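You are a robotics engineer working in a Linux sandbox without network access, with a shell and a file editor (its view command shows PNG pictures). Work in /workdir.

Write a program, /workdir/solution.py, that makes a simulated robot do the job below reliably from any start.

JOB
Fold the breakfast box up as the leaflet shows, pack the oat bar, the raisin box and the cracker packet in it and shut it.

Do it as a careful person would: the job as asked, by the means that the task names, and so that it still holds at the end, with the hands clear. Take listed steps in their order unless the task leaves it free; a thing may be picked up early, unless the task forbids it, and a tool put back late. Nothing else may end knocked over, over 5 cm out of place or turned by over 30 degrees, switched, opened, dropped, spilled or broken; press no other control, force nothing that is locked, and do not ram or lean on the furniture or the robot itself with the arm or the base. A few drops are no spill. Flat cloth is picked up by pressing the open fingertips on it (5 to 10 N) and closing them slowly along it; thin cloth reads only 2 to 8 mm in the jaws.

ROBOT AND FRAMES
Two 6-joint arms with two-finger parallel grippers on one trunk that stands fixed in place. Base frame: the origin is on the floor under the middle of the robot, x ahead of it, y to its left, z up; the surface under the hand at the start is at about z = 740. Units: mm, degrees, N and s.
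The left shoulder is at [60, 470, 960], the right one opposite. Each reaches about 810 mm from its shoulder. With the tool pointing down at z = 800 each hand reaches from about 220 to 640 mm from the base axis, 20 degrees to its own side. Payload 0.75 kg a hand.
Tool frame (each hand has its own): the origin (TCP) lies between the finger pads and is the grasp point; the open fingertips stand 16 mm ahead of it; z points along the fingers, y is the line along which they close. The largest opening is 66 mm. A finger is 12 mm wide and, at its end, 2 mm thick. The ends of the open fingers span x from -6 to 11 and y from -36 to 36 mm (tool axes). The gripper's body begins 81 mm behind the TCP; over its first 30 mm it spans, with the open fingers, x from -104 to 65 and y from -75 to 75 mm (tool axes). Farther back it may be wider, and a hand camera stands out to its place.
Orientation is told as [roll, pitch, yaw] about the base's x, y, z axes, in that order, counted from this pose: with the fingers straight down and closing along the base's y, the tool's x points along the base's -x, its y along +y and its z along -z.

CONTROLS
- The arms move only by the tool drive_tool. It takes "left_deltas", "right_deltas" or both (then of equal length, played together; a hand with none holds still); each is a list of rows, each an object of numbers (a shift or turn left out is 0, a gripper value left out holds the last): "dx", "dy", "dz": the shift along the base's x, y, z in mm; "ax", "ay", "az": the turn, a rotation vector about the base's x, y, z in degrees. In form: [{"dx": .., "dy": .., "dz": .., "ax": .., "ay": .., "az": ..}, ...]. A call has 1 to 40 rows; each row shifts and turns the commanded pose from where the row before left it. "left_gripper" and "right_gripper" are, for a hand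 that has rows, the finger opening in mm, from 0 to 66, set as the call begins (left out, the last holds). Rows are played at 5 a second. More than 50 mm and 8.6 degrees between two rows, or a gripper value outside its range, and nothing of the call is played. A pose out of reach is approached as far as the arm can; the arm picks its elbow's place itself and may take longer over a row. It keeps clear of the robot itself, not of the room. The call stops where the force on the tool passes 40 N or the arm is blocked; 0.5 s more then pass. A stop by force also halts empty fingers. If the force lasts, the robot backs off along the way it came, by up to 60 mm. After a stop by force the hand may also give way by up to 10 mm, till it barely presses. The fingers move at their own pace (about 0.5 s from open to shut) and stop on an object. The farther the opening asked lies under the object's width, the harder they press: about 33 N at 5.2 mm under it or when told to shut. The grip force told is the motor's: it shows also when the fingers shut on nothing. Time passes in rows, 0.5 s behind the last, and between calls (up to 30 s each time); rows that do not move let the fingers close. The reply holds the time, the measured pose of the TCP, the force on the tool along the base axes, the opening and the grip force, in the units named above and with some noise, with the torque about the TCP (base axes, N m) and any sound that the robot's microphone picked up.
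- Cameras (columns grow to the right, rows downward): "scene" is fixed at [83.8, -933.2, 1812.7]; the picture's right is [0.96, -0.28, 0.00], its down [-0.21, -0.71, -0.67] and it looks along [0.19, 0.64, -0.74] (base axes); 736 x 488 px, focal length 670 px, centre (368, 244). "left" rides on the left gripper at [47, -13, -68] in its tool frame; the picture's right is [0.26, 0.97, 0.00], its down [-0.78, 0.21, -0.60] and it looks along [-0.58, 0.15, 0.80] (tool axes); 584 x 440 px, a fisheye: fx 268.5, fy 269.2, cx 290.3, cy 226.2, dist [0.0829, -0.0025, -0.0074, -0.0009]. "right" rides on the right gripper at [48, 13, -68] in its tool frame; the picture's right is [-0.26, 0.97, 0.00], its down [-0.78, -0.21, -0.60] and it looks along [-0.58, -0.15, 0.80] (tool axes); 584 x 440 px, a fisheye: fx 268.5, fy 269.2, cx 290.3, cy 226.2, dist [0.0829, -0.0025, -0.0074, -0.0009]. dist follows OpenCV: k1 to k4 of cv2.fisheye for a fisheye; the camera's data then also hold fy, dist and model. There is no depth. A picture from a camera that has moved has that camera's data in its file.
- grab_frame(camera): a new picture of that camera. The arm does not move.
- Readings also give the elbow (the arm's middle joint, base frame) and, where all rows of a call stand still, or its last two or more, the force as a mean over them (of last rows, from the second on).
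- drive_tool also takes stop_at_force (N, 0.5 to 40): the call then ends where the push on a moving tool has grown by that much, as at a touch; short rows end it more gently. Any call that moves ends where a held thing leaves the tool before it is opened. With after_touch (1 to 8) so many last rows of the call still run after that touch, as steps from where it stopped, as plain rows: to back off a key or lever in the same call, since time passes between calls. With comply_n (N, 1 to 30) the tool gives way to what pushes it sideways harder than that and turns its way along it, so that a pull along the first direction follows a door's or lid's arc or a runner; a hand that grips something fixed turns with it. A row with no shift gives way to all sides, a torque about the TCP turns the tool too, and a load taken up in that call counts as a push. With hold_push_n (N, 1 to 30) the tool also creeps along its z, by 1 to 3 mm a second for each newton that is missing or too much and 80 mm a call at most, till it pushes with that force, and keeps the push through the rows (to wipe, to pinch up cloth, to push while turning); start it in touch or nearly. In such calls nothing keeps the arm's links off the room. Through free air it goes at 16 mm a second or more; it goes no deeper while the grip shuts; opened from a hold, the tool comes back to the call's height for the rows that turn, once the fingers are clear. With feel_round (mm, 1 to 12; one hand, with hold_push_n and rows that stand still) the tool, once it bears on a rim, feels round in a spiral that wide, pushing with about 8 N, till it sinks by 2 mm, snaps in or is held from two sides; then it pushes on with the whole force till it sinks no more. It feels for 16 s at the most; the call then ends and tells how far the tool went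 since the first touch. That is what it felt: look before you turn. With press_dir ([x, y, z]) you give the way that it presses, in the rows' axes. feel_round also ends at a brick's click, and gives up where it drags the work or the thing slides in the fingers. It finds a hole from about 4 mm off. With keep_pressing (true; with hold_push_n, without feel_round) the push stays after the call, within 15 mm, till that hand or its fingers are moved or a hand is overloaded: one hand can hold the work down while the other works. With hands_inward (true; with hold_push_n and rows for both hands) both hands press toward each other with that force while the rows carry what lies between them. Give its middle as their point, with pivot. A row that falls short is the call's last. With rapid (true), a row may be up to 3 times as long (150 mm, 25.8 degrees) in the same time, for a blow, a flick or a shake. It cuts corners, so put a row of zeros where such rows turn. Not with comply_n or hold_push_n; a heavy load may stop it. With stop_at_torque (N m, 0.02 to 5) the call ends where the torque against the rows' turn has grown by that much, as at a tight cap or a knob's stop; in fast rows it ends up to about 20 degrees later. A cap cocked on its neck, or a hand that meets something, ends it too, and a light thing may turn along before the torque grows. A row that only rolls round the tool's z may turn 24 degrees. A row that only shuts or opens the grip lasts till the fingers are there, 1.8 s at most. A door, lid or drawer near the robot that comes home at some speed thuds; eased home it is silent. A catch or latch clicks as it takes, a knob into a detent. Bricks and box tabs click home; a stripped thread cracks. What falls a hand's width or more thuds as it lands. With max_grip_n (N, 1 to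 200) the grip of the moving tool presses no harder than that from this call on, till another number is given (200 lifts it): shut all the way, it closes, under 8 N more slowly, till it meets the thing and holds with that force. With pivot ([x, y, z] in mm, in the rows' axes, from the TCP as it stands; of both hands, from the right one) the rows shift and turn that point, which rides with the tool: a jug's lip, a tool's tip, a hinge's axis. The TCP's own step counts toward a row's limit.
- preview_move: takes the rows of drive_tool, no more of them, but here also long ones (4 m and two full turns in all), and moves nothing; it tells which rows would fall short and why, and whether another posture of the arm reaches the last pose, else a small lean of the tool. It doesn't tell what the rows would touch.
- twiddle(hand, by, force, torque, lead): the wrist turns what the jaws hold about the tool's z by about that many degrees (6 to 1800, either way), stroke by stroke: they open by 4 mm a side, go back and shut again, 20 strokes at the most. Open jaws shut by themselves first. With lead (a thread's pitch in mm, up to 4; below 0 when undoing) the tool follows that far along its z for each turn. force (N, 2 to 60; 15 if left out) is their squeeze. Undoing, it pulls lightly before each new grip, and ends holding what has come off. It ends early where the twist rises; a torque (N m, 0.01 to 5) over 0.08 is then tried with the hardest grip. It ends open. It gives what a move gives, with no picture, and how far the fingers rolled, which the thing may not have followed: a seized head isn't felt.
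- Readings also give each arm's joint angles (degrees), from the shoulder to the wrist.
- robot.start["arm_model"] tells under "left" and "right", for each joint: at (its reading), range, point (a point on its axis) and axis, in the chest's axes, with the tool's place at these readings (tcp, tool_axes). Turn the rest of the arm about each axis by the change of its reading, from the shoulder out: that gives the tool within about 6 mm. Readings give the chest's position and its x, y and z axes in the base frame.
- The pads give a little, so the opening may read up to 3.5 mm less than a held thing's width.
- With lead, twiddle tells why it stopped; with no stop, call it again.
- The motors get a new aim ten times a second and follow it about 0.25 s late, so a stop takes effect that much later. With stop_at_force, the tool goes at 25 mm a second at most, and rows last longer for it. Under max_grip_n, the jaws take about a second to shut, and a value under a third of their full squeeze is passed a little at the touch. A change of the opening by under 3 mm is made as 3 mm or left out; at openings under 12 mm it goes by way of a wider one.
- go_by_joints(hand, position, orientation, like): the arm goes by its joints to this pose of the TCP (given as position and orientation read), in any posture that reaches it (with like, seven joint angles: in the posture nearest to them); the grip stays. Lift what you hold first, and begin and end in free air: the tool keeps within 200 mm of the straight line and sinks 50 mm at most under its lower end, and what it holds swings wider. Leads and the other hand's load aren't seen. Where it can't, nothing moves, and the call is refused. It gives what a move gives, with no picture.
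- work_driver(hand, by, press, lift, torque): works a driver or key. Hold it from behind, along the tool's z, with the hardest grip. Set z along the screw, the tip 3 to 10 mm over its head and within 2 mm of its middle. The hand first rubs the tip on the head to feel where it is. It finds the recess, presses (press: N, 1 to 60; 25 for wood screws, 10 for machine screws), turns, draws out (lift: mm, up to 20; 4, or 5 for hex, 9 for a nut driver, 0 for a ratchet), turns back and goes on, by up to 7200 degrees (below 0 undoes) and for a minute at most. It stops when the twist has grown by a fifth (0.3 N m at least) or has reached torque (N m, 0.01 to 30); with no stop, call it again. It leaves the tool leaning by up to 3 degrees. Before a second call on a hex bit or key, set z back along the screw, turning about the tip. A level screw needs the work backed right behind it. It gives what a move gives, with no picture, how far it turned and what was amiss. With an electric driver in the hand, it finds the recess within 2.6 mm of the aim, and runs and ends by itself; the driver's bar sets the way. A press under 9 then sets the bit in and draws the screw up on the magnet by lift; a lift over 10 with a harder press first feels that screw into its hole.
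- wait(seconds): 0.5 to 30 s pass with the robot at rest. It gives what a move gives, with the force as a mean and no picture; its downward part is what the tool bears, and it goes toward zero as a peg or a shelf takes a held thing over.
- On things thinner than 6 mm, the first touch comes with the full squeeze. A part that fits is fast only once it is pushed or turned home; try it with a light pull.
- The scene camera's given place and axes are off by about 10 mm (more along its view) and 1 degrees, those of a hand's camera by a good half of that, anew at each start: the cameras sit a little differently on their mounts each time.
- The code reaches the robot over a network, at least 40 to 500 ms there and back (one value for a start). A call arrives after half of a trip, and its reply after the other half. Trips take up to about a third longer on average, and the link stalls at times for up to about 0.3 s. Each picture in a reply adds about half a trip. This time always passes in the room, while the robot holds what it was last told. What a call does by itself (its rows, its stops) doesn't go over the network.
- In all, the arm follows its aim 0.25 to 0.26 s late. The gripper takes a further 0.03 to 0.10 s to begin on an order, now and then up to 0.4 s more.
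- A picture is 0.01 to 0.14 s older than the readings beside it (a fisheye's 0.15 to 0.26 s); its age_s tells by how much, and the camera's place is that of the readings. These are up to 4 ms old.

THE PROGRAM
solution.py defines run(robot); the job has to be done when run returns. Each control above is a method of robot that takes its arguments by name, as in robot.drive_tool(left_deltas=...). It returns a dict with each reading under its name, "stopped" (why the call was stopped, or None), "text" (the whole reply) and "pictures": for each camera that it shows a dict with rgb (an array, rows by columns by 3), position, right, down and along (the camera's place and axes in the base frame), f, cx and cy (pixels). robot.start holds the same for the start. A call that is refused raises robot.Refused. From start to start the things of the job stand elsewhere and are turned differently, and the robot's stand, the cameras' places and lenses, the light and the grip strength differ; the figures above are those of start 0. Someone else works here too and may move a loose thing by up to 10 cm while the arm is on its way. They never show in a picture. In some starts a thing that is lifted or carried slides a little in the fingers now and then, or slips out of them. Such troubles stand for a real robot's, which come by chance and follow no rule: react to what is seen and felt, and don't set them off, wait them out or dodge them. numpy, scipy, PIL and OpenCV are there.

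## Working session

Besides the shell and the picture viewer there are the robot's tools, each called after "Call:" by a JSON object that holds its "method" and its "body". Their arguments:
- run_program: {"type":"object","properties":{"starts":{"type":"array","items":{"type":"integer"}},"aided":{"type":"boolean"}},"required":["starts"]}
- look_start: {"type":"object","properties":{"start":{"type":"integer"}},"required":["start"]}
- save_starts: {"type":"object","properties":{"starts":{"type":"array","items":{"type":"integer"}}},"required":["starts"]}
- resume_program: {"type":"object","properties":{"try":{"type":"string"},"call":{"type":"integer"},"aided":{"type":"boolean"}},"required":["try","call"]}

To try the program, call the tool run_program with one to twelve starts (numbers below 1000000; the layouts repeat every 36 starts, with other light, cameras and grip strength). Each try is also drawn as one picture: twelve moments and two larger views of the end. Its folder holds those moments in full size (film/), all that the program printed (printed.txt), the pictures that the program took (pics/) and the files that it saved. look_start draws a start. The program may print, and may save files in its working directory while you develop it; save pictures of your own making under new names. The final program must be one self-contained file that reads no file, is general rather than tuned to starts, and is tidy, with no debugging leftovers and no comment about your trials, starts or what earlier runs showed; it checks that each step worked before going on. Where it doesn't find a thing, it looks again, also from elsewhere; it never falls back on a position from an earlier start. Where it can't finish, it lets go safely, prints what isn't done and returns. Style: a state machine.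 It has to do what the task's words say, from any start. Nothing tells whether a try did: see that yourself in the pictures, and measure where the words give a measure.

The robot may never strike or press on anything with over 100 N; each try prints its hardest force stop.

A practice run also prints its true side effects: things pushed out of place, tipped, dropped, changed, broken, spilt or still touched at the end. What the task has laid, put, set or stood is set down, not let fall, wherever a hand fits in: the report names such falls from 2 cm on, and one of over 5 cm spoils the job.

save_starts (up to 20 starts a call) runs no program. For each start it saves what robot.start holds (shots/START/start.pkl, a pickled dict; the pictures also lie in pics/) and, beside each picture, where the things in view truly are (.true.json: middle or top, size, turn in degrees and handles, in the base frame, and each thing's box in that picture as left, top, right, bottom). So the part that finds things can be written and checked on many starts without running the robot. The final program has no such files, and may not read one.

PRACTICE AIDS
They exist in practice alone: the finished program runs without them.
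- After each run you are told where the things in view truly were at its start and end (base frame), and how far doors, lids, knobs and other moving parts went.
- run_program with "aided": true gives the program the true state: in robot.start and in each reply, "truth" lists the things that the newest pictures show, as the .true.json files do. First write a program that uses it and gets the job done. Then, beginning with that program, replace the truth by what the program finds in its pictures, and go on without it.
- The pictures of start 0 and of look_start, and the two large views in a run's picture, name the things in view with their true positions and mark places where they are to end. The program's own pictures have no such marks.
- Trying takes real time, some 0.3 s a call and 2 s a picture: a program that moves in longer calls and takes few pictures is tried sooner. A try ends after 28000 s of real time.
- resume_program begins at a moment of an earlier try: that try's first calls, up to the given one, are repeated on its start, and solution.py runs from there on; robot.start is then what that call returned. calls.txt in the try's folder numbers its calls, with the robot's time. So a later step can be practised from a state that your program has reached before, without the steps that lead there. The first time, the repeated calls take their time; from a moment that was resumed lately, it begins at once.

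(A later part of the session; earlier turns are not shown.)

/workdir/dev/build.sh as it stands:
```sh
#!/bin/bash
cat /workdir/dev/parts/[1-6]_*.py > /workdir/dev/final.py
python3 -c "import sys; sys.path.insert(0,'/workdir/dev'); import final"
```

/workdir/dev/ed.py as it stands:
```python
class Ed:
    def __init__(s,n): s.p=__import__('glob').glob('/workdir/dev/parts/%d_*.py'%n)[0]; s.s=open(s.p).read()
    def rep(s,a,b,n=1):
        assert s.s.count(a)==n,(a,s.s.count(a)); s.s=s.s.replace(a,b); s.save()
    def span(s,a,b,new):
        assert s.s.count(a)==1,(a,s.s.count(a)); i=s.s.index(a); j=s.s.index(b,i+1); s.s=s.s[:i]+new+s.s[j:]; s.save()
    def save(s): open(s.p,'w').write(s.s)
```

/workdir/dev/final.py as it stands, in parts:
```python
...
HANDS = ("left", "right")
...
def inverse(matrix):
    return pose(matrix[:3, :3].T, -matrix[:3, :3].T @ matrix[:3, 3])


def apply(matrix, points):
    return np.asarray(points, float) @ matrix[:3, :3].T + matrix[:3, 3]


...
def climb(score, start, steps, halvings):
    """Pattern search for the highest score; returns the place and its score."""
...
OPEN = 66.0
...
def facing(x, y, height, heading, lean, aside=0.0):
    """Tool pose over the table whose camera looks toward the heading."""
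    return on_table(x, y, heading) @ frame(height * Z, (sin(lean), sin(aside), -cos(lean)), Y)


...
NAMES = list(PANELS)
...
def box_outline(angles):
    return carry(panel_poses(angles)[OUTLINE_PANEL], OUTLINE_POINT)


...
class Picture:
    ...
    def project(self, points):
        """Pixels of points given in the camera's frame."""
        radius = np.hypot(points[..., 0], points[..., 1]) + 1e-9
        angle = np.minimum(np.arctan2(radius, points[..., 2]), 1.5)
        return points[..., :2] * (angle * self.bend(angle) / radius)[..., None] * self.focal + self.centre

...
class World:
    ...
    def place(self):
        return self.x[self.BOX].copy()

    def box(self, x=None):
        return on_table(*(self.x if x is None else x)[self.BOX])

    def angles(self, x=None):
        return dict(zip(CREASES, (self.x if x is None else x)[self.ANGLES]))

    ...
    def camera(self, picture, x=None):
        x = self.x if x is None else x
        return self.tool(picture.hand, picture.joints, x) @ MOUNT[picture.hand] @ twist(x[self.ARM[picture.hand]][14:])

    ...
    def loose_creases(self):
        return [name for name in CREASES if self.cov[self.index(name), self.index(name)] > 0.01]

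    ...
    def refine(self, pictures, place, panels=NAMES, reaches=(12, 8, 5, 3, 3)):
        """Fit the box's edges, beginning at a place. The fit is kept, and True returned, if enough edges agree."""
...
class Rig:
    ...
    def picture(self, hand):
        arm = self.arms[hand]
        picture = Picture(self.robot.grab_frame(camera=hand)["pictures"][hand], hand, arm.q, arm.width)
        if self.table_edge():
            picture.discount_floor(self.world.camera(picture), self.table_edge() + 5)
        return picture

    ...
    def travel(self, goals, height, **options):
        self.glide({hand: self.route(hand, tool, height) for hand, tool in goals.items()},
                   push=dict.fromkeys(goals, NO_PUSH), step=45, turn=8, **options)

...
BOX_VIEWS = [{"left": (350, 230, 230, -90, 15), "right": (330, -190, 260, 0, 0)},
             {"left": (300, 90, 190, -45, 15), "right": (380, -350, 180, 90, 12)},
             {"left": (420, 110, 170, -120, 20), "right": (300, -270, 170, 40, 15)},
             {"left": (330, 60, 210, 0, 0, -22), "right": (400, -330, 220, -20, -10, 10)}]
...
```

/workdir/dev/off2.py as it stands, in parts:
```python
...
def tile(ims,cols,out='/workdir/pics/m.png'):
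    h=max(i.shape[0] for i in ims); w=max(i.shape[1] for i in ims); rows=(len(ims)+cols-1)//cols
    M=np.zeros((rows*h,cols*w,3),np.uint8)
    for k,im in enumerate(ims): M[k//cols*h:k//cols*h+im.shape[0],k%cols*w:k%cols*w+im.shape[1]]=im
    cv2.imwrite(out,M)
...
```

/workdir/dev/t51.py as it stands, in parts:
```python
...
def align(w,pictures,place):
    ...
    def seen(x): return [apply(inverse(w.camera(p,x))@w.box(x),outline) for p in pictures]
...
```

```bash
cd /workdir/dev; export OMP_NUM_THREADS=1 OPENBLAS_NUM_THREADS=1; time python3 t51.py 0,2 0,1,2,3 > /tmp/o51.txt; cat /tmp/o51.txt
```

```text
 0/0 | V0 bad 0 tot 2256 chi   7 err [-0.5 6.0 0.1] | V2 bad 0 tot 2257 chi   7 err [-0.5 6.0 0.1]
 0/1 | V0 bad 2 tot 1560 chi  58 err [27 12.7 -2.6] | V2 bad 0 tot 2262 chi   4 err [-0.3 6.0 -0.0]
 0/2 | V0 bad 0 tot 2255 chi   4 err [-0.2 5.5 -0.1] | V2 bad 0 tot 2255 chi   4 err [-0.2 5.5 -0.1]
 0/3 | V0 bad 0 tot 2141 chi  35 err [0.2 7.6 0.1] | V2 bad 0 tot 2258 chi   4 err [0.6 6.5 0.1]
 1/0 | V0 bad 0 tot 2242 chi   5 err [-0.4 5.0 0.3] | V2 bad 0 tot 2242 chi   3 err [-0.6 4.8 0.3]
 1/1 | V0 bad 0 tot 2243 chi   4 err [-0.1 3.2 0.1] | V2 bad 0 tot 2243 chi   4 err [-0.1 3.2 0.1]
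 1/2 | V0 bad 0 tot 2244 chi   4 err [-1.1 5.0 0.3] | V2 bad 0 tot 2244 chi   4 err [-1.1 5.1 0.3]
 1/3 | V0 bad 0 tot 2243 chi   5 err [-0.6 5.0 0.4] | V2 bad 0 tot 2244 chi   5 err [-0.6 5.0 0.4]
 2/0 | V0 bad 1 tot 2415 chi   9 err [1.3 5.4 0.1] | V2 bad 1 tot 2415 chi   9 err [1.3 5.4 0.1]
 2/1 | V0 bad 1 tot 2416 chi  10 err [2.4 6.2 0.3] | V2 bad 1 tot 2416 chi  10 err [2.4 6.2 0.3]
 2/2 | V0 bad 1 tot 2419 chi  10 err [2.7 5.5 0.2] | V2 bad 1 tot 2416 chi  10 err [2.1 5.4 0.1]
 2/3 | V0 bad 1 tot 2414 chi   9 err [1.5 4.7 0.0] | V2 bad 1 tot 2414 chi   9 err [1.5 4.7 0.0]
 4/0 | V0 bad 0 tot 2134 chi   4 err [1.3 3.6 0.1] | V2 bad 0 tot 2134 chi   4 err [1.3 3.6 0.1]
 4/1 | V0 bad 0 tot 2134 chi   5 err [1.9 2.5 -0.1] | V2 bad 0 tot 2134 chi   5 err [1.4 2.7 -0.1]
 4/2 | V0 bad 0 tot 2137 chi   5 err [1.5 3.4 0.1] | V2 bad 0 tot 2137 chi   5 err [1.5 3.4 0.1]
 4/3 | V0 bad 0 tot 2135 chi   4 err [1.8 4.3 0.1] | V2 bad 0 tot 2135 chi   4 err [1.8 4.3 0.1]
 5/0 | V0 bad 1 tot 2573 chi   9 err [0.1 1.4 -0.2] | V2 bad 1 tot 2572 chi   9 err [0.1 1.4 -0.2]
 5/1 | V0 bad 1 tot 2568 chi   5 err [0.6 0.4 -0.4] | V2 bad 1 tot 2568 chi   5 err [0.6 0.4 -0.4]
 5/2 | V0 bad 1 tot 2567 chi   5 err [0.1 2.1 -0.1] | V2 bad 1 tot 2567 chi   5 err [0.1 2.1 -0.1]
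 5/3 | V0 bad 1 tot 2568 chi   5 err [0.8 1.0 -0.2] | V2 bad 1 tot 2569 chi   5 err [0.8 1.0 -0.2]
 6/0 | V0 bad 0 tot 2634 chi   9 err [1.7 3.0 -0.3] | V2 bad 0 tot 2631 chi  10 err [1.8 3.1 -0.3]
 6/1 | V0 bad 0 tot 2631 chi  11 err [2.1 2.8 -0.3] | V2 bad 0 tot 2631 chi  11 err [2.1 2.8 -0.3]
 6/2 | V0 bad 0 tot 2632 chi  10 err [2.2 3.0 -0.4] | V2 bad 0 tot 2632 chi  10 err [2.2 3.0 -0.4]
 6/3 | V0 bad 0 tot 2635 chi   9 err [1.4 2.9 -0.3] | V2 bad 0 tot 2635 chi   9 err [1.4 2.9 -0.3]
 7/0 | V0 bad 1 tot 2515 chi  12 err [0.0 6.5 0.8] | V2 bad 0 tot 2539 chi  12 err [-0.2 6.6 0.9]
 7/1 | V0 bad 0 tot 2534 chi  12 err [0.3 8.6 1.2] | V2 bad 0 tot 2534 chi  12 err [0.3 8.6 1.2]
 7/2 | V0 bad 0 tot 2544 chi  10 err [1.0 5.5 0.8] | V2 bad 0 tot 2544 chi  10 err [1.0 5.5 0.8]
 7/3 | V0 bad 0 tot 2541 chi  12 err [0.5 7.4 0.9] | V2 bad 0 tot 2541 chi  12 err [0.5 7.4 0.9]
 8/0 | V0 bad 1 tot 2708 chi   7 err [8.5 3.8 0.3] | V2 bad 1 tot 2708 chi   7 err [8.5 3.8 0.3]
 8/1 | V0 bad 1 tot 2709 chi   6 err [9.1 2.8 0.1] | V2 bad 1 tot 2709 chi   6 err [9.1 2.8 0.1]
 8/2 | V0 bad 1 tot 2710 chi   7 err [8.8 2.8 0.2] | V2 bad 1 tot 2710 chi   7 err [8.8 2.8 0.2]
 8/3 | V0 bad 1 tot 2711 chi   7 err [8.9 3.8 0.2] | V2 bad 1 tot 2711 chi   7 err [8.9 3.8 0.2]
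 9/0 | V0 bad 1 tot 2833 chi   3 err [-1.6 -0.2 -0.4] | V2 bad 1 tot 2833 chi   3 err [-1.6 -0.2 -0.4]
 9/1 | V0 bad 1 tot 2832 chi   3 err [-1.5 -1.7 -0.6] | V2 bad 1 tot 2832 chi   3 err [-1.5 -1.7 -0.6]
 9/2 | V0 bad 1 tot 2834 chi   4 err [-0.9 0.2 -0.4] | V2 bad 1 tot 2834 chi   4 err [-0.9 0.2 -0.4]
 9/3 | V0 bad 1 tot 2831 chi   2 err [-2.0 -1.1 -0.4] | V2 bad 1 tot 2831 chi   2 err [-2.0 -1.1 -0.4]
10/0 | V0 bad 0 tot 2273 chi   3 err [6.6 -2.9 -0.9] | V2 bad 0 tot 2273 chi   3 err [6.6 -2.9 -0.9]
10/1 | V0 bad 0 tot 2274 chi   4 err [6.4 -3.7 -0.9] | V2 bad 0 tot 2276 chi   4 err [6.3 -3.7 -0.9]
10/2 | V0 bad 0 tot 2272 chi   2 err [7.0 -4.4 -1.0] | V2 bad 0 tot 2272 chi   2 err [7.0 -4.4 -1.0]
10/3 | V0 bad 0 tot 2273 chi   2 err [5.9 -5.0 -1.1] | V2 bad 0 tot 2272 chi   2 err [5.9 -5.0 -1.1]
11/0 | V0 bad 0 tot 2358 chi   4 err [12.9 3.4 0.3] | V2 bad 0 tot 2358 chi   4 err [12.9 3.4 0.3]
11/1 | V0 bad 3 tot 1824 chi  42 err [33 4.3 -1.4] | V2 bad 0 tot 2357 chi   5 err [13.5 4.1 0.4]
11/2 | V0 bad 0 tot 2360 chi   4 err [12.7 3.9 0.4] | V2 bad 0 tot 2360 chi   4 err [12.7 3.9 0.4]
11/3 | V0 bad 0 tot 2356 chi   4 err [13.3 4.0 0.4] | V2 bad 0 tot 2356 chi   4 err [13.3 4.0 0.4]
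12/0 | V0 bad 0 tot 2666 chi   9 err [2.4 4.9 0.1] | V2 bad 0 tot 2667 chi   9 err [2.4 4.9 0.1]
12/1 | V0 bad 0 tot 2668 chi   8 err [3.6 6.2 0.3] | V2 bad 0 tot 2668 chi   8 err [3.6 6.2 0.3]
12/2 | V0 bad 0 tot 2669 chi   8 err [3.2 5.3 0.2] | V2 bad 0 tot 2669 chi   8 err [3.2 5.3 0.2]
12/3 | V0 bad 0 tot 2674 chi   7 err [4.0 5.1 0.3] | V2 bad 0 tot 2674 chi   7 err [4.0 5.1 0.3]
13/0 | V0 bad 3 tot 2398 chi   8 err [-2.0 5.1 0.3] | V2 bad 3 tot 2399 chi   8 err [-2.0 5.1 0.3]
13/1 | V0 bad 3 tot 2397 chi   8 err [-1.7 5.1 0.2] | V2 bad 3 tot 2397 chi   8 err [-1.7 5.1 0.2]
13/2 | V0 bad 3 tot 2399 chi   7 err [-2.2 5.2 0.3] | V2 bad 3 tot 2399 chi   7 err [-2.2 5.2 0.3]
13/3 | V0 bad 3 tot 2399 chi   8 err [-2.3 5.6 0.3] | V2 bad 3 tot 2399 chi   8 err [-2.3 5.6 0.3]
14/0 | V0 bad 0 tot 2651 chi   7 err [5.8 1.2 -0.0] | V2 bad 0 tot 2651 chi   7 err [5.8 1.2 -0.0]
14/1 | V0 bad 0 tot 2651 chi   7 err [6.1 2.1 0.1] | V2 bad 0 tot 2651 chi   7 err [6.1 2.1 0.1]
14/2 | V0 bad 0 tot 2652 chi   3 err [6.3 1.2 -0.0] | V2 bad 0 tot 2651 chi   3 err [6.3 1.2 -0.0]
14/3 | V0 bad 0 tot 2649 chi   8 err [6.0 2.8 0.1] | V2 bad 0 tot 2649 chi   8 err [6.0 2.8 0.1]
15/0 | V0 bad 1 tot 2400 chi   5 err [7.5 5.9 0.4] | V2 bad 1 tot 2399 chi   5 err [7.5 5.9 0.4]
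15/1 | V0 bad 1 tot 2313 chi  17 err [7.1 6.4 0.5] | V2 bad 1 tot 2400 chi   6 err [7.4 6.7 0.4]
15/2 | V0 bad 1 tot 2089 chi  71 err [7.7 3.2 0.4] | V2 bad 1 tot 2401 chi   5 err [7.8 7.0 0.4]
15/3 | V0 bad 1 tot 2400 chi   5 err [7.2 7.6 0.6] | V2 bad 1 tot 2400 chi   5 err [7.2 7.6 0.6]
16/0 | V0 bad 0 tot 2703 chi   6 err [4.0 5.0 0.0] | V2 bad 0 tot 2703 chi   6 err [4.0 5.0 0.0]
16/1 | V0 bad 0 tot 2706 chi   4 err [3.6 4.9 0.1] | V2 bad 0 tot 2706 chi   4 err [3.6 4.9 0.1]
16/2 | V0 bad 0 tot 2701 chi   6 err [4.8 5.8 0.1] | V2 bad 0 tot 2701 chi   6 err [4.8 5.8 0.1]
16/3 | V0 bad 0 tot 2703 chi   5 err [4.0 4.9 0.0] | V2 bad 0 tot 2703 chi   5 err [4.0 4.9 0.0]
17/0 | V0 bad 1 tot 2413 chi   4 err [0.7 7.9 -0.1] | V2 bad 1 tot 2414 chi   4 err [0.7 7.9 -0.1]
17/1 | V0 bad 1 tot 2413 chi   6 err [1.1 6.6 -0.2] | V2 bad 1 tot 2413 chi   6 err [1.1 6.6 -0.2]
17/2 | V0 bad 1 tot 2410 chi   5 err [0.7 6.9 -0.2] | V2 bad 1 tot 2410 chi   5 err [0.7 6.9 -0.2]
17/3 | V0 bad 1 tot 2414 chi   4 err [0.8 6.2 -0.3] | V2 bad 1 tot 2414 chi   4 err [0.8 6.2 -0.3]
18/0 | V0 bad 0 tot 2849 chi   7 err [8.4 6.8 0.5] | V2 bad 0 tot 2850 chi   7 err [8.4 6.8 0.5]
18/1 | V0 bad 0 tot 2849 chi   6 err [8.7 7.0 0.6] | V2 bad 0 tot 2850 chi   6 err [8.7 7.0 0.6]
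18/2 | V0 bad 0 tot 2852 chi   6 err [8.7 5.9 0.4] | V2 bad 0 tot 2851 chi   6 err [8.7 5.9 0.4]
18/3 | V0 bad 0 tot 2850 chi   7 err [8.5 7.4 0.6] | V2 bad 0 tot 2850 chi   7 err [8.5 7.4 0.6]
19/0 | V0 bad 0 tot 2271 chi   5 err [-4.4 3.4 0.4] | V2 bad 0 tot 2271 chi   5 err [-4.4 3.4 0.4]
19/1 | V0 bad 0 tot 2272 chi   6 err [-3.7 3.5 0.4] | V2 bad 0 tot 2272 chi   6 err [-3.7 3.5 0.4]
19/2 | V0 bad 0 tot 2270 chi   3 err [-4.2 1.8 0.2] | V2 bad 0 tot 2270 chi   3 err [-4.2 1.8 0.2]
19/3 | V0 bad 0 tot 2268 chi   5 err [-4.0 4.4 0.5] | V2 bad 0 tot 2268 chi   5 err [-4.0 4.4 0.5]
23/0 | V0 bad 3 tot 1618 chi  30 err [-1.2 24 -0.3] | V2 bad 1 tot 2266 chi   7 err [1.8 -2.8 -0.4]
23/1 | V0 bad 2 tot 1469 chi  16 err [32 15.4 -3.8] | V2 bad 1 tot 2269 chi  10 err [1.5 -2.5 -0.4]
23/2 | V0 bad 1 tot 2265 chi   6 err [1.6 -2.3 -0.3] | V2 bad 1 tot 2266 chi   6 err [1.6 -2.2 -0.3]
23/3 | V0 bad 3 tot 1741 chi  51 err [-1.1 4.3 0.2] | V2 bad 1 tot 2267 chi   8 err [0.7 -2.6 -0.3]
24/0 | V0 bad 0 tot 2757 chi   7 err [6.8 3.3 0.2] | V2 bad 0 tot 2757 chi   7 err [6.8 3.3 0.2]
24/1 | V0 bad 0 tot 2756 chi   7 err [7.1 4.5 0.3] | V2 bad 0 tot 2756 chi   7 err [7.1 4.5 0.3]
24/2 | V0 bad 0 tot 2753 chi   7 err [7.3 3.9 0.3] | V2 bad 0 tot 2753 chi   7 err [7.3 3.9 0.3]
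24/3 | V0 bad 0 tot 2757 chi   7 err [7.4 4.4 0.4] | V2 bad 0 tot 2757 chi   7 err [7.4 4.4 0.4]
25/0 | V0 bad 0 tot 2531 chi   2 err [1.8 4.9 0.5] | V2 bad 0 tot 2532 chi   2 err [1.8 4.9 0.5]
25/1 | V0 bad 0 tot 2529 chi  10 err [1.2 4.7 0.4] | V2 bad 0 tot 2529 chi  10 err [1.2 4.7 0.4]
25/2 | V0 bad 0 tot 2531 chi   4 err [2.6 4.4 0.4] | V2 bad 0 tot 2531 chi   4 err [2.6 4.4 0.4]
25/3 | V0 bad 0 tot 2527 chi  10 err [1.9 6.4 0.6] | V2 bad 0 tot 2526 chi  10 err [1.9 6.4 0.6]
real	5m11.426s
user	10m14.124s
sys	0m0.672s
```

```bash
cd /workdir/dev; cat > /tmp/e.py <<'EOF'
import sys; sys.path.insert(0,'/workdir/dev')
from ed import Ed
e=Ed(4)
e.rep('''    def edge_slopes(self''','''    def align(self, pictures, x):
        """Change the unknowns, in the ways that show most, till the box's outline covers the card seen."""
        outline = box_outline(self.angles())

        def views(values):
            return [apply(inverse(self.camera(picture, values)) @ self.box(values), outline) for picture in pictures]

        def pixels(values):
            return np.vstack([picture.project(view) for picture, view in zip(pictures, views(values))])

        root, here, count = np.linalg.cholesky(self.cov), pixels(x), 6 * len(pictures)
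        inside = ((here > 0) & (here < pictures[0].size)).all(1)
        slopes = [(pixels(x + 0.01 * column) - here)[inside].ravel() / 0.01 for column in root.T]
        ways, gains, _ = np.linalg.svd(slopes, full_matrices=False)
        ways, steps = root @ ways[:, :count], np.minimum(1.5, 6 * np.sqrt(inside.sum()) / gains[:count])
        change, _ = climb(lambda z: sum(map(card_covered, pictures, views(x + ways @ z))) - 10 * z @ z,
                          np.zeros(count), steps, 2)
        return x + ways @ change

    def edge_slopes(self''')
e.rep('''    def refine(self, pictures, place, panels=NAMES, reaches=(12, 8, 5, 3, 3)):
        """Fit the box's edges, beginning at a place. The fit is kept, and True returned, if enough edges agree."""''',
'''    def refine(self, pictures, start, panels):
        """Fit the box's edges, from a start. The fit is kept, and True returned, if enough edges agree."""''')
e.rep('''        mean = np.r_[self.x, 0 * wobble]
        x = mean.copy()
        x[self.BOX] = place
        for reach in reaches:
''','''        mean, x = np.r_[self.x, 0 * wobble], np.r_[start, 0 * wobble]
        for reach in (12, 8, 5, 3, 3):
''')
e.rep('''        return self.refine(pictures, place, panels)
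''','''        start = self.x.copy()
        start[self.BOX] = place
        return self.refine(pictures, start if self.loose_creases() else self.align(pictures, start), panels)
''')
j=Ed(6)
j.rep('''        self.travel({hand: facing(*view) for hand, view in BOX_VIEWS[1].items()}, 110)
''','''        self.travel({hand: facing(*view) for hand, view in BOX_VIEWS[1].items()}, 110, grip=dict.fromkeys(HANDS, OPEN))
''')
EOF
python3 /tmp/e.py && bash build.sh; python3 - <<'EOF'
import sys; sys.path.insert(0,'/workdir/dev')
from off2 import *
d='/workdir/runs/116_start25/pics/'
ims=[]
for n in ['670_left','671_right','673_left','693_left','694_right','696_left']:
    im=cv2.imread(d+n+'.png')[::-1,::-1].copy(); cv2.putText(im,n,(3,14),0,0.5,(0,255,255),1); ims.append(im)
tile(ims,3)
EOF
ls /workdir/runs/116_start25/film; cat /workdir/runs/116_start25/pics/673_left.json
```

```text
00_0s.png
01_40s.png
02_80s.png
03_138s.png
04_195s.png
05_277s.png
06_392s.png
07_548s.png
08_721s.png
09_892s.png
10_1047s.png
11_1166s.png
{"position": [343.8, 332.8, 865.3], "right": [-0.2543, 0.7266, -0.6384], "down": [0.746, 0.5674, 0.3487], "along": [0.6155, -0.3876, -0.6863], "f": 268.5, "cx": 290.3, "cy": 226.2, "fy": 269.2, "dist": [0.0829, -0.0025, -0.0074, -0.0009], "model": "fisheye", "age_s": 0.184}
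```

View /workdir/pics/m.png

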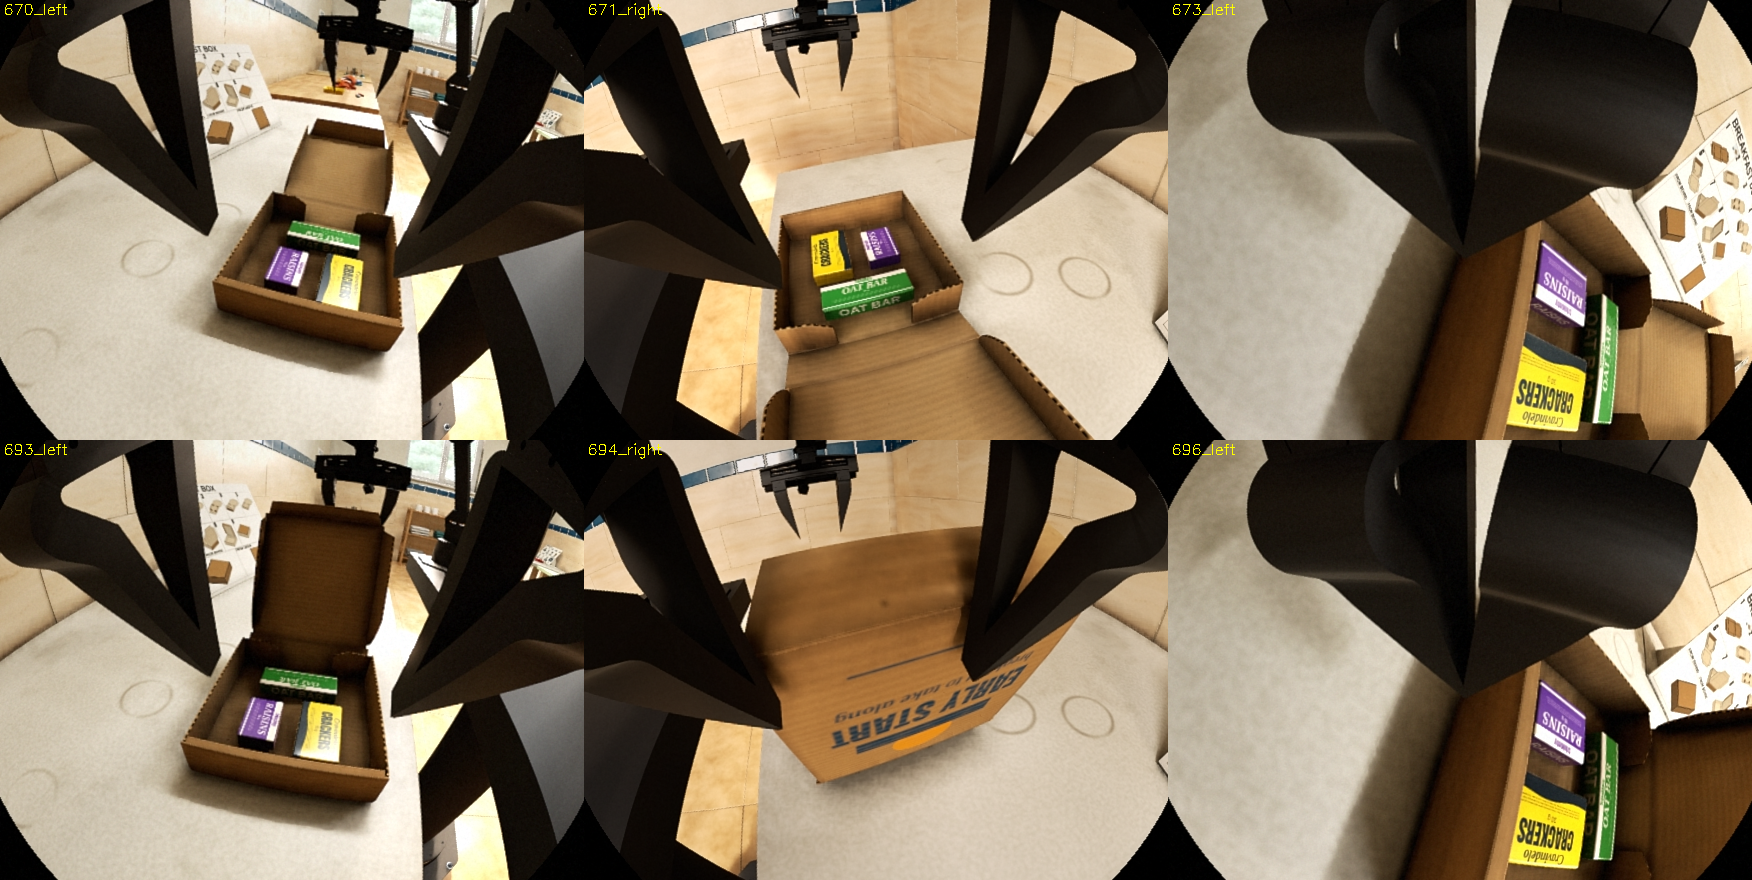

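```bash
cd /workdir; cat > solution.py <<'EOF'
import cv2, numpy as np
def run(robot):
    r=robot.start
    print({k:v for k,v in r.items() if k.endswith(('position','orientation','force','width','angles')) and 'chest' not in k}, r.get('stopped'))
    T={}
    for c in ('scene','left','right'):
        g=robot.grab_frame(camera=c); cv2.imwrite('dump_%s.png'%c,np.asarray(g['pictures'][c]['rgb'])[...,::-1])
        for t in g['truth']: T[t['name']]=t
    print([(k[14:] or k,t['centre'],t.get('now',t.get('yaw'))) for k,t in T.items() if k in('breakfast box',) or any(w in k for w in('lid','back wall','front wall'))])
EOF
```

```text
(no output)
```

Call:
{"method": "resume_program", "body": {"try": "runs/116_start25", "call": 625, "aided": true}}

```text
start 25: the program ran to its end; ended at 1095 s after 3 calls; force stops 0; side effects: early box front is still touched; early box lid is still touched; picture: runs/118_start25/film.png
truly, at the start (base frame, mm): breakfast box middle [386.0, -86.0, 741.0], turned 178.0 degrees; oat bar middle [346.0, 238.0, 750.0], turned 49.0 degrees; breakfast box inside top [386.0, -87.0, 743.0], turned 178.0 degrees; raisin box middle [572.0, 153.0, 749.0], turned -70.0 degrees; cracker packet middle [522.0, 309.0, 750.0], turned -132.0 degrees; breakfast box right side middle [266.0, -81.0, 741.0], turned to 0.0 degrees (shut 90.0, open 0.0); breakfast box right front ear middle [271.0, 46.0, 741.0], turned to -0.0 degrees (shut 90.0, open 0.0); breakfast box inner wall middle [394.0, 94.0, 741.0], turned to 0.0 degrees (shut 90.0, open 0.0); breakfast box front wall middle [391.0, 40.0, 741.0], turned to -0.0 degrees (shut 90.0, open 0.0); breakfast box wall top middle [393.0, 67.0, 741.0], turned to 0.0 degrees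 (shut 90.0, open 0.0); breakfast box right back ear middle [261.0, -206.0, 741.0], turned to 0.0 degrees (shut 90.0, open 0.0); breakfast box back wall middle [381.0, -211.0, 741.0], turned to -0.0 degrees (shut 90.0, open 0.0); breakfast box left front ear middle [512.0, 37.0, 741.0], turned to -0.0 degrees (shut 90.0, open 0.0); breakfast box left side middle [507.0, -91.0, 741.0], turned to 0.0 degrees (shut 90.0, open 0.0); breakfast box left back ear middle [502.0, -216.0, 741.0], turned to 0.0 degrees (shut 90.0, open 0.0); breakfast box right lid wing middle [266.0, -331.0, 741.0], turned to 0.0 degrees (shut 90.0, open 0.0)
truly, at the end (base frame, mm): breakfast box middle [407.0, 174.0, 741.0], turned -173.0 degrees; oat bar middle [415.0, 124.0, 753.0], turned 8.0 degrees; breakfast box inside top [407.0, 173.0, 743.0], turned -173.0 degrees; raisin box middle [440.0, 205.0, 752.0], turned 97.0 degrees; cracker packet middle [371.0, 201.0, 753.0], turned 97.0 degrees; breakfast box lid middle [411.0, 139.0, 861.0], turned to 41.1 degrees (shut 90.0, open 0.0); breakfast box wall top middle [394.0, 271.0, 790.0], turned to 79.9 degrees (shut 90.0, open 0.0); breakfast box front wall middle [393.0, 275.0, 766.0], turned to 90.5 degrees (shut 90.0, open 0.0); breakfast box inner wall middle [394.0, 268.0, 767.0], turned to 99.1 degrees (shut 90.0, open 0.0); breakfast box left lid wing middle [498.0, 167.0, 851.0], turned to 96.9 degrees (shut 90.0, open 0.0); breakfast box right lid wing middle [315.0, 143.0, 851.0], turned to 81.6 degrees (shut 90.0, open 0.0); breakfast box lid flap middle [400.0, 222.0, 928.0], turned to 60.7 degrees (shut 90.0, open 0.0); breakfast box back wall middle [420.0, 74.0, 766.0], turned to 91.2 degrees (shut 90.0, open 0.0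); breakfast box left back ear middle [488.0, 94.0, 765.0], turned to 106.0 degrees (shut 90.0, open 0.0); breakfast box right back ear middle [348.0, 75.0, 765.0], turned to 106.7 degrees (shut 90.0, open 0.0); breakfast box left side middle [502.0, 187.0, 766.0], turned to 89.9 degrees (shut 90.0, open 0.0)
truly, parts that move: breakfast box right side turns from 90 (shut) to 0 (open) degrees: 0 at the start, 0 to 149.9 on the way, 91.4 at the end; breakfast box right front ear turns from 90 (shut) to 0 (open) degrees: -0 at the start, -36.9 to 165.1 on the way, 90.3 at the end; breakfast box inner wall turns from 90 (shut) to 0 (open) degrees: 0 at the start, 0 to 108 on the way, 99.1 at the end; breakfast box front wall turns from 90 (shut) to 0 (open) degrees: -0 at the start, -0.2 to 90.8 on the way, 90.5 at the end; breakfast box wall top turns from 90 (shut) to 0 (open) degrees: 0 at the start, -0.6 to 103.6 on the way, 79.9 at the end; breakfast box right back ear turns from 90 (shut) to 0 (open) degrees: 0 at the start, -36.8 to 165.1 on the way, 106.7 at the end; breakfast box back wall turns from 90 (shut) to 0 (open) degrees: -0 at the start, -0.7 to 91.2 on the way, 91.2 at the end; breakfast box left front ear turns from 90 (shut) to 0 (open) degrees: -0 at the start, -77.6 to 165.4 on the way, 90 at the end
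{'left_position': [405.7, 293.8, 782.2], 'left_orientation': [-39.6, -2.4, 3.8], 'left_wrist_force': [-1.3, 12.2, 4.5], 'left_width': 0.0, 'left_gripper_force': 18.5, 'left_joint angles': [8.5, 27.4, 0.0, 124.0, 70.1, 40.9, -48.8], 'right_position': [417.8, 123.1, 875.3], 'right_orientation': [-3.8, -56.8, 91.8], 'right_wrist_force': [-10.9, -27.1, 25.3], 'right_width': 0.0, 'right_gripper_force': 19.6, 'right_joint angles': [50.6, 52.1, 0.0, 60.0, 63.0, 34.1, -83.0]} None
[('breakfast box', [407.0, 174.0, 741.0], -173.0), ('lid', [411.0, 139.0, 861.0], 41.1), ('front wall', [393.0, 275.0, 766.0], 90.5), ('left lid wing', [498.0, 167.0, 851.0], 96.9), ('right lid wing', [315.0, 143.0, 851.0], 82.2), ('lid flap', [400.0, 222.0, 928.0], 60.7), ('back wall', [420.0, 74.0, 766.0], 91.1)]
```

Call:
{"method": "resume_program", "body": {"try": "runs/116_start25", "call": 629, "aided": true}}

```text
start 25: the program ran to its end; ended at 1100 s after 3 calls; force stops 0; side effects: early box lid is still touched; early box flap is still touched; picture: runs/119_start25/film.png
truly, at the start (base frame, mm): breakfast box middle [386.0, -86.0, 741.0], turned 178.0 degrees; oat bar middle [346.0, 238.0, 750.0], turned 49.0 degrees; breakfast box inside top [386.0, -87.0, 743.0], turned 178.0 degrees; raisin box middle [572.0, 153.0, 749.0], turned -70.0 degrees; cracker packet middle [522.0, 309.0, 750.0], turned -132.0 degrees; breakfast box right side middle [266.0, -81.0, 741.0], turned to 0.0 degrees (shut 90.0, open 0.0); breakfast box right front ear middle [271.0, 46.0, 741.0], turned to -0.0 degrees (shut 90.0, open 0.0); breakfast box inner wall middle [394.0, 94.0, 741.0], turned to 0.0 degrees (shut 90.0, open 0.0); breakfast box front wall middle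 [391.0, 40.0, 741.0], turned to -0.0 degrees (shut 90.0, open 0.0); breakfast box wall top middle [393.0, 67.0, 741.0], turned to 0.0 degrees (shut 90.0, open 0.0); breakfast box right back ear middle [261.0, -206.0, 741.0], turned to 0.0 degrees (shut 90.0, open 0.0); breakfast box back wall middle [381.0, -211.0, 741.0], turned to -0.0 degrees (shut 90.0, open 0.0); breakfast box left front ear middle [512.0, 37.0, 741.0], turned to -0.0 degrees (shut 90.0, open 0.0); breakfast box left side middle [507.0, -91.0, 741.0], turned to 0.0 degrees (shut 90.0, open 0.0); breakfast box left back ear middle [502.0, -216.0, 741.0], turned to 0.0 degrees (shut 90.0, open 0.0); breakfast box right lid wing middle [266.0, -331.0, 741.0], turned to 0.0 degrees (shut 90.0, open 0.0)
truly, at the end (base frame, mm): breakfast box middle [407.0, 178.0, 741.0], turned -172.0 degrees; oat bar middle [415.0, 128.0, 753.0], turned 8.0 degrees; breakfast box inside top [407.0, 176.0, 743.0], turned -172.0 degrees; raisin box middle [440.0, 209.0, 752.0], turned 98.0 degrees; cracker packet middle [371.0, 204.0, 753.0], turned 97.0 degrees; breakfast box lid middle [411.0, 143.0, 861.0], turned to 41.8 degrees (shut 90.0, open 0.0); breakfast box lid flap middle [403.0, 206.0, 912.0], turned to 142.1 degrees (shut 90.0, open 0.0); breakfast box wall top middle [393.0, 276.0, 790.0], turned to 80.5 degrees (shut 90.0, open 0.0); breakfast box left lid wing middle [498.0, 171.0, 850.0], turned to 96.9 degrees (shut 90.0, open 0.0); breakfast box inner wall middle [394.0, 272.0, 767.0], turned to 98.5 degrees (shut 90.0, open 0.0); breakfast box front wall middle [393.0, 279.0, 766.0], turned to 89.5 degrees (shut 90.0, open 0.0); breakfast box right lid wing middle [314.0, 145.0, 851.0],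 turned to 77.0 degrees (shut 90.0, open 0.0); breakfast box back wall middle [420.0, 78.0, 766.0], turned to 90.8 degrees (shut 90.0, open 0.0); breakfast box right front ear middle [326.0, 266.0, 766.0], turned to 89.9 degrees (shut 90.0, open 0.0); breakfast box left back ear middle [489.0, 94.0, 765.0], turned to 98.2 degrees (shut 90.0, open 0.0); breakfast box right back ear middle [350.0, 75.0, 766.0], turned to 98.1 degrees (shut 90.0, open 0.0)
truly, parts that move: breakfast box right side turns from 90 (shut) to 0 (open) degrees: 0 at the start, 0 to 0 on the way, 0 at the end; breakfast box right front ear turns from 90 (shut) to 0 (open) degrees: -0 at the start, -0 to 89.9 on the way, 89.9 at the end; breakfast box inner wall turns from 90 (shut) to 0 (open) degrees: 0 at the start, 0 to 99.1 on the way, 98.5 at the end; breakfast box front wall turns from 90 (shut) to 0 (open) degrees: -0 at the start, -0 to 90.5 on the way, 89.5 at the end; breakfast box wall top turns from 90 (shut) to 0 (open) degrees: 0 at the start, 0 to 80.5 on the way, 80.5 at the end; breakfast box right back ear turns from 90 (shut) to 0 (open) degrees: 0 at the start, 0 to 106.9 on the way, 98.1 at the end; breakfast box back wall turns from 90 (shut) to 0 (open) degrees: -0 at the start, -0 to 91.2 on the way, 90.8 at the end; breakfast box left front ear turns from 90 (shut) to 0 (open) degrees: -0 at the start, -0 to -0 on the way, -0 at the end
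{'left_position': [395.5, 251.5, 864.4], 'left_orientation': [-7.9, -0.1, 2.8], 'left_wrist_force': [-4.1, 23.0, 5.6], 'left_width': 46.7, 'left_gripper_force': 0.0, 'left_joint angles': [29.8, 15.6, 0.0, 109.1, 8.6, 51.3, 27.4], 'right_position': [418.1, 125.8, 873.3], 'right_orientation': [-3.5, -57.1, 91.0], 'right_wrist_force': [-4.4, -17.0, 22.0], 'right_width': 0.0, 'right_gripper_force': 19.6, 'right_joint angles': [50.8, 52.6, 0.0, 59.5, 63.4, 33.5, -82.9]} None
[('breakfast box', [407.0, 178.0, 741.0], -172.0), ('lid', [411.0, 143.0, 861.0], 41.8), ('lid flap', [403.0, 206.0, 912.0], 142.1), ('left lid wing', [498.0, 171.0, 850.0], 96.9), ('front wall', [393.0, 279.0, 766.0], 89.5), ('right lid wing', [314.0, 145.0, 851.0], 77.0), ('back wall', [420.0, 78.0, 766.0], 90.8)]
```

```bash
cd /workdir; python3 - <<'EOF'
import sys; sys.path.insert(0,'/workdir/dev')
from off2 import *
d='/workdir/runs/118_start25/'
s=cv2.imread(d+'dump_scene.png'); print(s.shape)
ims=[cv2.resize(s,None,fx=1.3,fy=1.3),cv2.imread(d+'dump_right.png')[::-1,::-1]]
tile(ims,2)
EOF
ls runs/118_start25/film
```

```text
(488, 736, 3)
00_0s.png
01_40s.png
02_80s.png
03_124s.png
04_175s.png
05_249s.png
06_392s.png
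07_548s.png
08_721s.png
09_846s.png
10_990s.png
11_1095s.png
```

View /workdir/runs/118_start25/film.png

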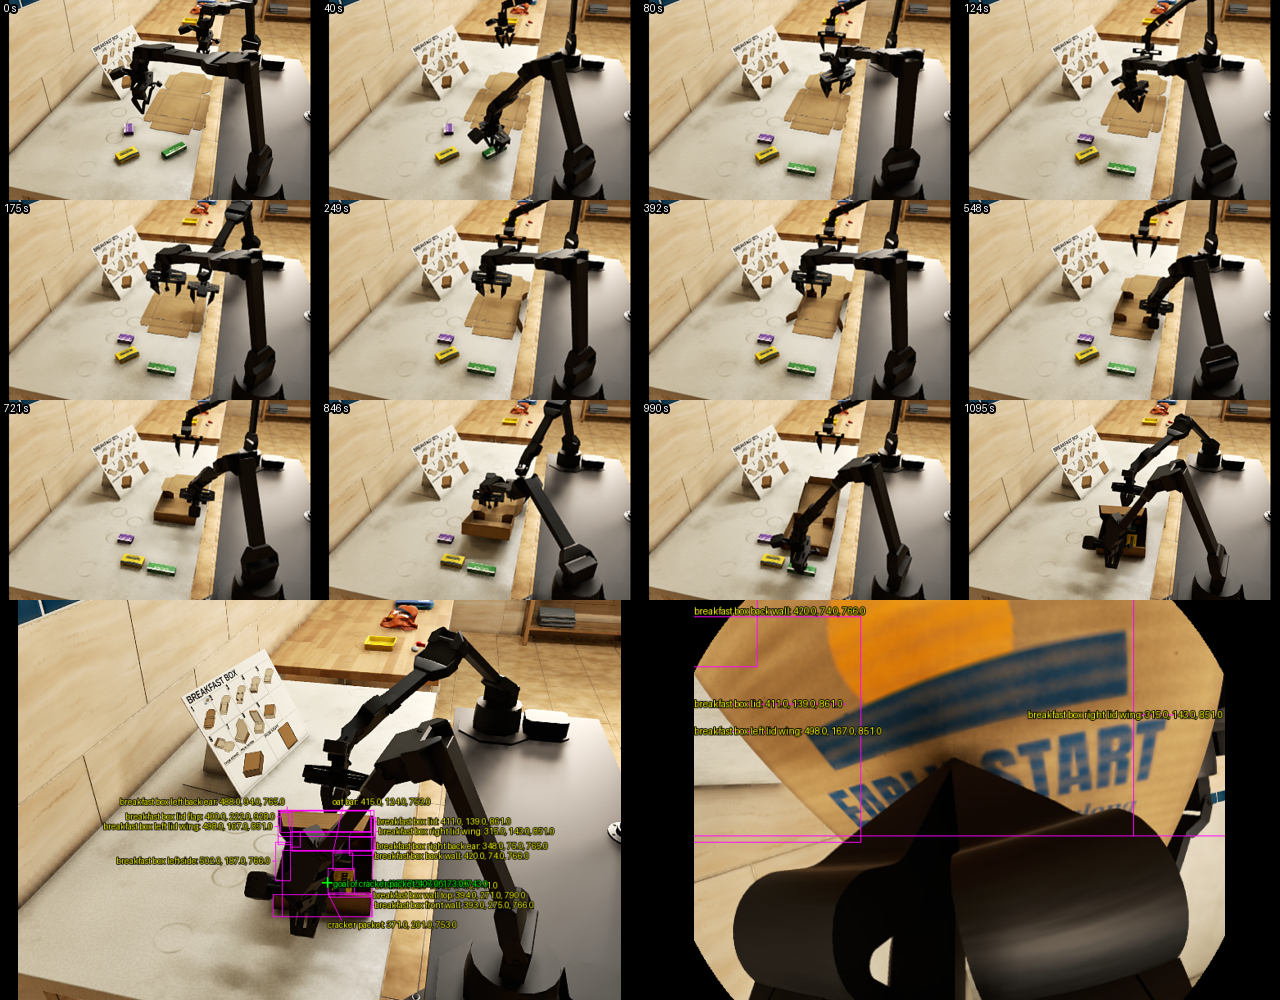

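```bash
cd /workdir; for s in 25 24; do grep -A22 '> sweep near wing' runs/117_start$s/log.txt | cut -c1-150 | sed 's/back=.*lid=[^ ]*//' | awk '/sweep:2[35]|survey/' | tail -9; echo;  grep -A34 '> sweep far wing' runs/117_start$s/log.txt | cut -c1-150 | sed 's/back=.*lid=[^ ]*//' | awk '/sweep:2[35]|survey/' | tail -7; echo; done; for f in runs/{096,099,104,111,113,117}_*/log.txt; do echo -n "$(echo $f | cut -d/ -f2): "; grep -A45 '> sweep near wing' $f | grep -m1 survey | grep -o 'nw [0-9-]*/[0-9.()]*' | tr '\n' ' '; grep -A45 '> sweep far wing' $f | grep -m1 survey | grep -o 'fw [0-9-]*/[0-9.()]*' | tr '\n' ' '; echo; done
```

```text
    sweep:23 474 r [-58 -259 38] e [2.0 3.6 2.1] F [-6, 0, -2] w60  nw=94.9 390.0 142.0
    sweep:23 475 r [-49 -259 34] e [-1.2 3.4 1.4] F [-9, -6, 6] w60  nw=112.6 390.0 142.0
    sweep:23 476 r [-48 -259 33] e [-0.5 3.3 1.2] F [-10, -4, 5] w60  nw=114.0 390.0 142.0
    sweep:23 477 r [-48 -260 33] e [-0.5 2.9 0.6] F [-8, -2, 4] w60  nw=114.3 390.0 142.0
    sweep:23 478 r [-40 -260 26] e [-0.9 2.4 0.7] F [-7, -2, 7] w60  nw=133.9 390.0 142.0
    sweep:23 479 r [-34 -261 17.5] e [-0.1 1.7 -0.3] F [-6, -2, 8] w60  nw=154.8 390.0 142.0
    sweep:23 480 r [-33 -262 8.6] e [-1.0 0.7 -2.1] F [-3, -2, 8] w59  nw=172.0 390.0 142.0
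    sweep:25 481 r [-86 -262 69] e [0.4 1.2 1.1] F [5, 6, -4] w60  nw=89.1 390.0 142.0
  survey 486 t869 [385 158 1.7] err [-0.9 3.8 0.7]  0/0 back 20/(20.8) lid -0/-1.4 nw 92/89.0

    sweep:23 530 r [33 -266 16.5] e [-0.7 -3.4 -1.3] F [1, -3, 4] w60  fw=153.4 390.0 144.0
    sweep:23 531 r [31 -266 8.3] e [-0.6 -3.2 -2.4] F [5, 3, 12] w60  fw=172.0 390.0 144.0
    sweep:23 532 r [31 -266 8.3] e [-0.7 -3.1 -2.4] F [-5, -3, 11] w60  fw=172.0 390.0 144.0
    sweep:23 533 r [31 -266 8.5] e [-0.6 -3.0 -2.2] F [-2, -3, 10] w60  fw=172.0 390.0 144.0
    sweep:25 534 r [88 -263 65] e [1.3 -0.0 -2.7] F [-1, 0, -5] w60  fw=96.8 390.0 144.0
  survey 539 t946 [387 158 -0.5] err [-1.9 4.9 0.5]  0/0 back 21/(20.9) lid -1/-1.4 fw 100/96.8
  survey 556 t974 [386 165 -0.7] err [-1.0 4.6 0.3]  0/0 back 19/(20.3) lid -0/-1.3 tuck 62/57.4

    sweep:23 468 r [-59 -259 37] e [1.8 3.6 1.5] F [-7, 0, -4] w61  nw=93.8 385.0 139.0
    sweep:23 469 r [-47 -259 33] e [0.3 3.4 0.6] F [-9, -6, 7] w60  nw=115.9 384.0 139.0
    sweep:23 470 r [-47 -259 33] e [0.6 3.5 0.5] F [-5, -1, 6] w60  nw=116.4 384.0 139.0
    sweep:23 471 r [-48 -260 32] e [0.1 2.9 0.3] F [-7, -1, 4] w60  nw=115.2 384.0 139.0
    sweep:23 472 r [-40 -261 25] e [-0.9 2.1 -0.5] F [-7, -5, 8] w60  nw=135.1 384.0 139.0
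    sweep:23 473 r [-35 -261 17.4] e [-0.5 1.8 -0.4] F [-5, -2, 8] w60  nw=154.8 384.0 139.0
    sweep:23 474 r [-32 -261 9.7] e [-0.6 1.6 -1.0] F [-3, -2, 7] w60  nw=171.7 384.0 139.0
    sweep:25 475 r [-87 -264 68] e [0.2 -0.9 -0.3] F [5, 7, -5] w60  nw=90.3 384.0 139.0
  survey 480 t1063 [389 151 -0.6] err [5.9 2.1 0.4]  0/0 back 22/(22.0) lid -1/-1.3 nw 94/90.2

    sweep:23 524 r [33 -266 13.8] e [-1.0 -3.1 -4.0] F [5, 1, 6] w60  fw=162.5 387.0 138.0
    sweep:23 525 r [32 -266 9.3] e [0.2 -3.0 -1.4] F [3, 0, 12] w60  fw=172.0 387.0 138.0
    sweep:23 526 r [32 -266 9.2] e [0.2 -3.1 -1.5] F [1, -2, 13] w60  fw=172.0 387.0 138.0
    sweep:23 527 r [32 -266 9.4] e [0.3 -3.0 -1.3] F [1, -3, 14] w60  fw=172.0 387.0 138.0
    sweep:25 528 r [86 -263 64] e [-0.8 -0.2 -3.8] F [0, 0, -5] w60  fw=100.2 387.0 138.0
  survey 533 t1159 [390 152 -2.5] err [5.0 2.3 0.5]  0/0 back 25/(22.4) lid -4/-1.4 nw 93/90.1 fw 105/100.2
  survey 548 t1193 [388 159 -2.4] err [6.2 3.0 0.6]  0/0 back 23/(20.6) lid -5/-1.4 tuck 58/57.3 fw 105/100.1

096_start0: nw 92/88.9 fw 100/97.4 
096_start2: nw 92/88.9 fw 98/96.6 
096_start3: nw 94/90.3 fw 100/97.5 
096_start4: nw 92/89.1 fw 101/99.3 
096_start6: nw 42/90.1 
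096_start9: 
099_start11: 
099_start13: 
099_start14: nw 93/89.5 fw 100/97.8 
099_start17: nw 98/94.9 fw 95/92.2 
099_start6: nw 96/92.9 fw 100/99.0 
099_start9: nw 92/88.8 fw 99/96.1 
104_start1: nw 92/89.0 fw 99/97.6 
104_start11: nw 94/89.0 fw 101/98.2 
104_start13: nw 45/89.5 
104_start5: nw 94/88.4 fw 101/97.4 
104_start6: 
104_start7: nw 92/89.0 fw 99/96.5 
111_start10: nw 92/89.7 fw 103/100.0 
111_start12: nw 124/93.5 fw 101/97.6 
111_start15: nw 93/89.4 fw 101/98.4 
111_start16: nw 94/90.0 fw 103/98.2 
111_start18: nw 98/90.1 fw 104/99.2 
111_start19: nw 94/89.0 fw 101/97.4 
111_start8: nw 96/92.6 fw 100/96.5 
113_start13: nw 97/95.5 fw 103/99.2 
113_start3: nw 93/89.6 fw 103/100.0 
113_start6: nw 94/89.1 fw 100/96.9 
117_start23: 
117_start24: nw 94/90.2 fw 105/100.2 
117_start25: nw 92/89.0 fw 100/96.8 
```

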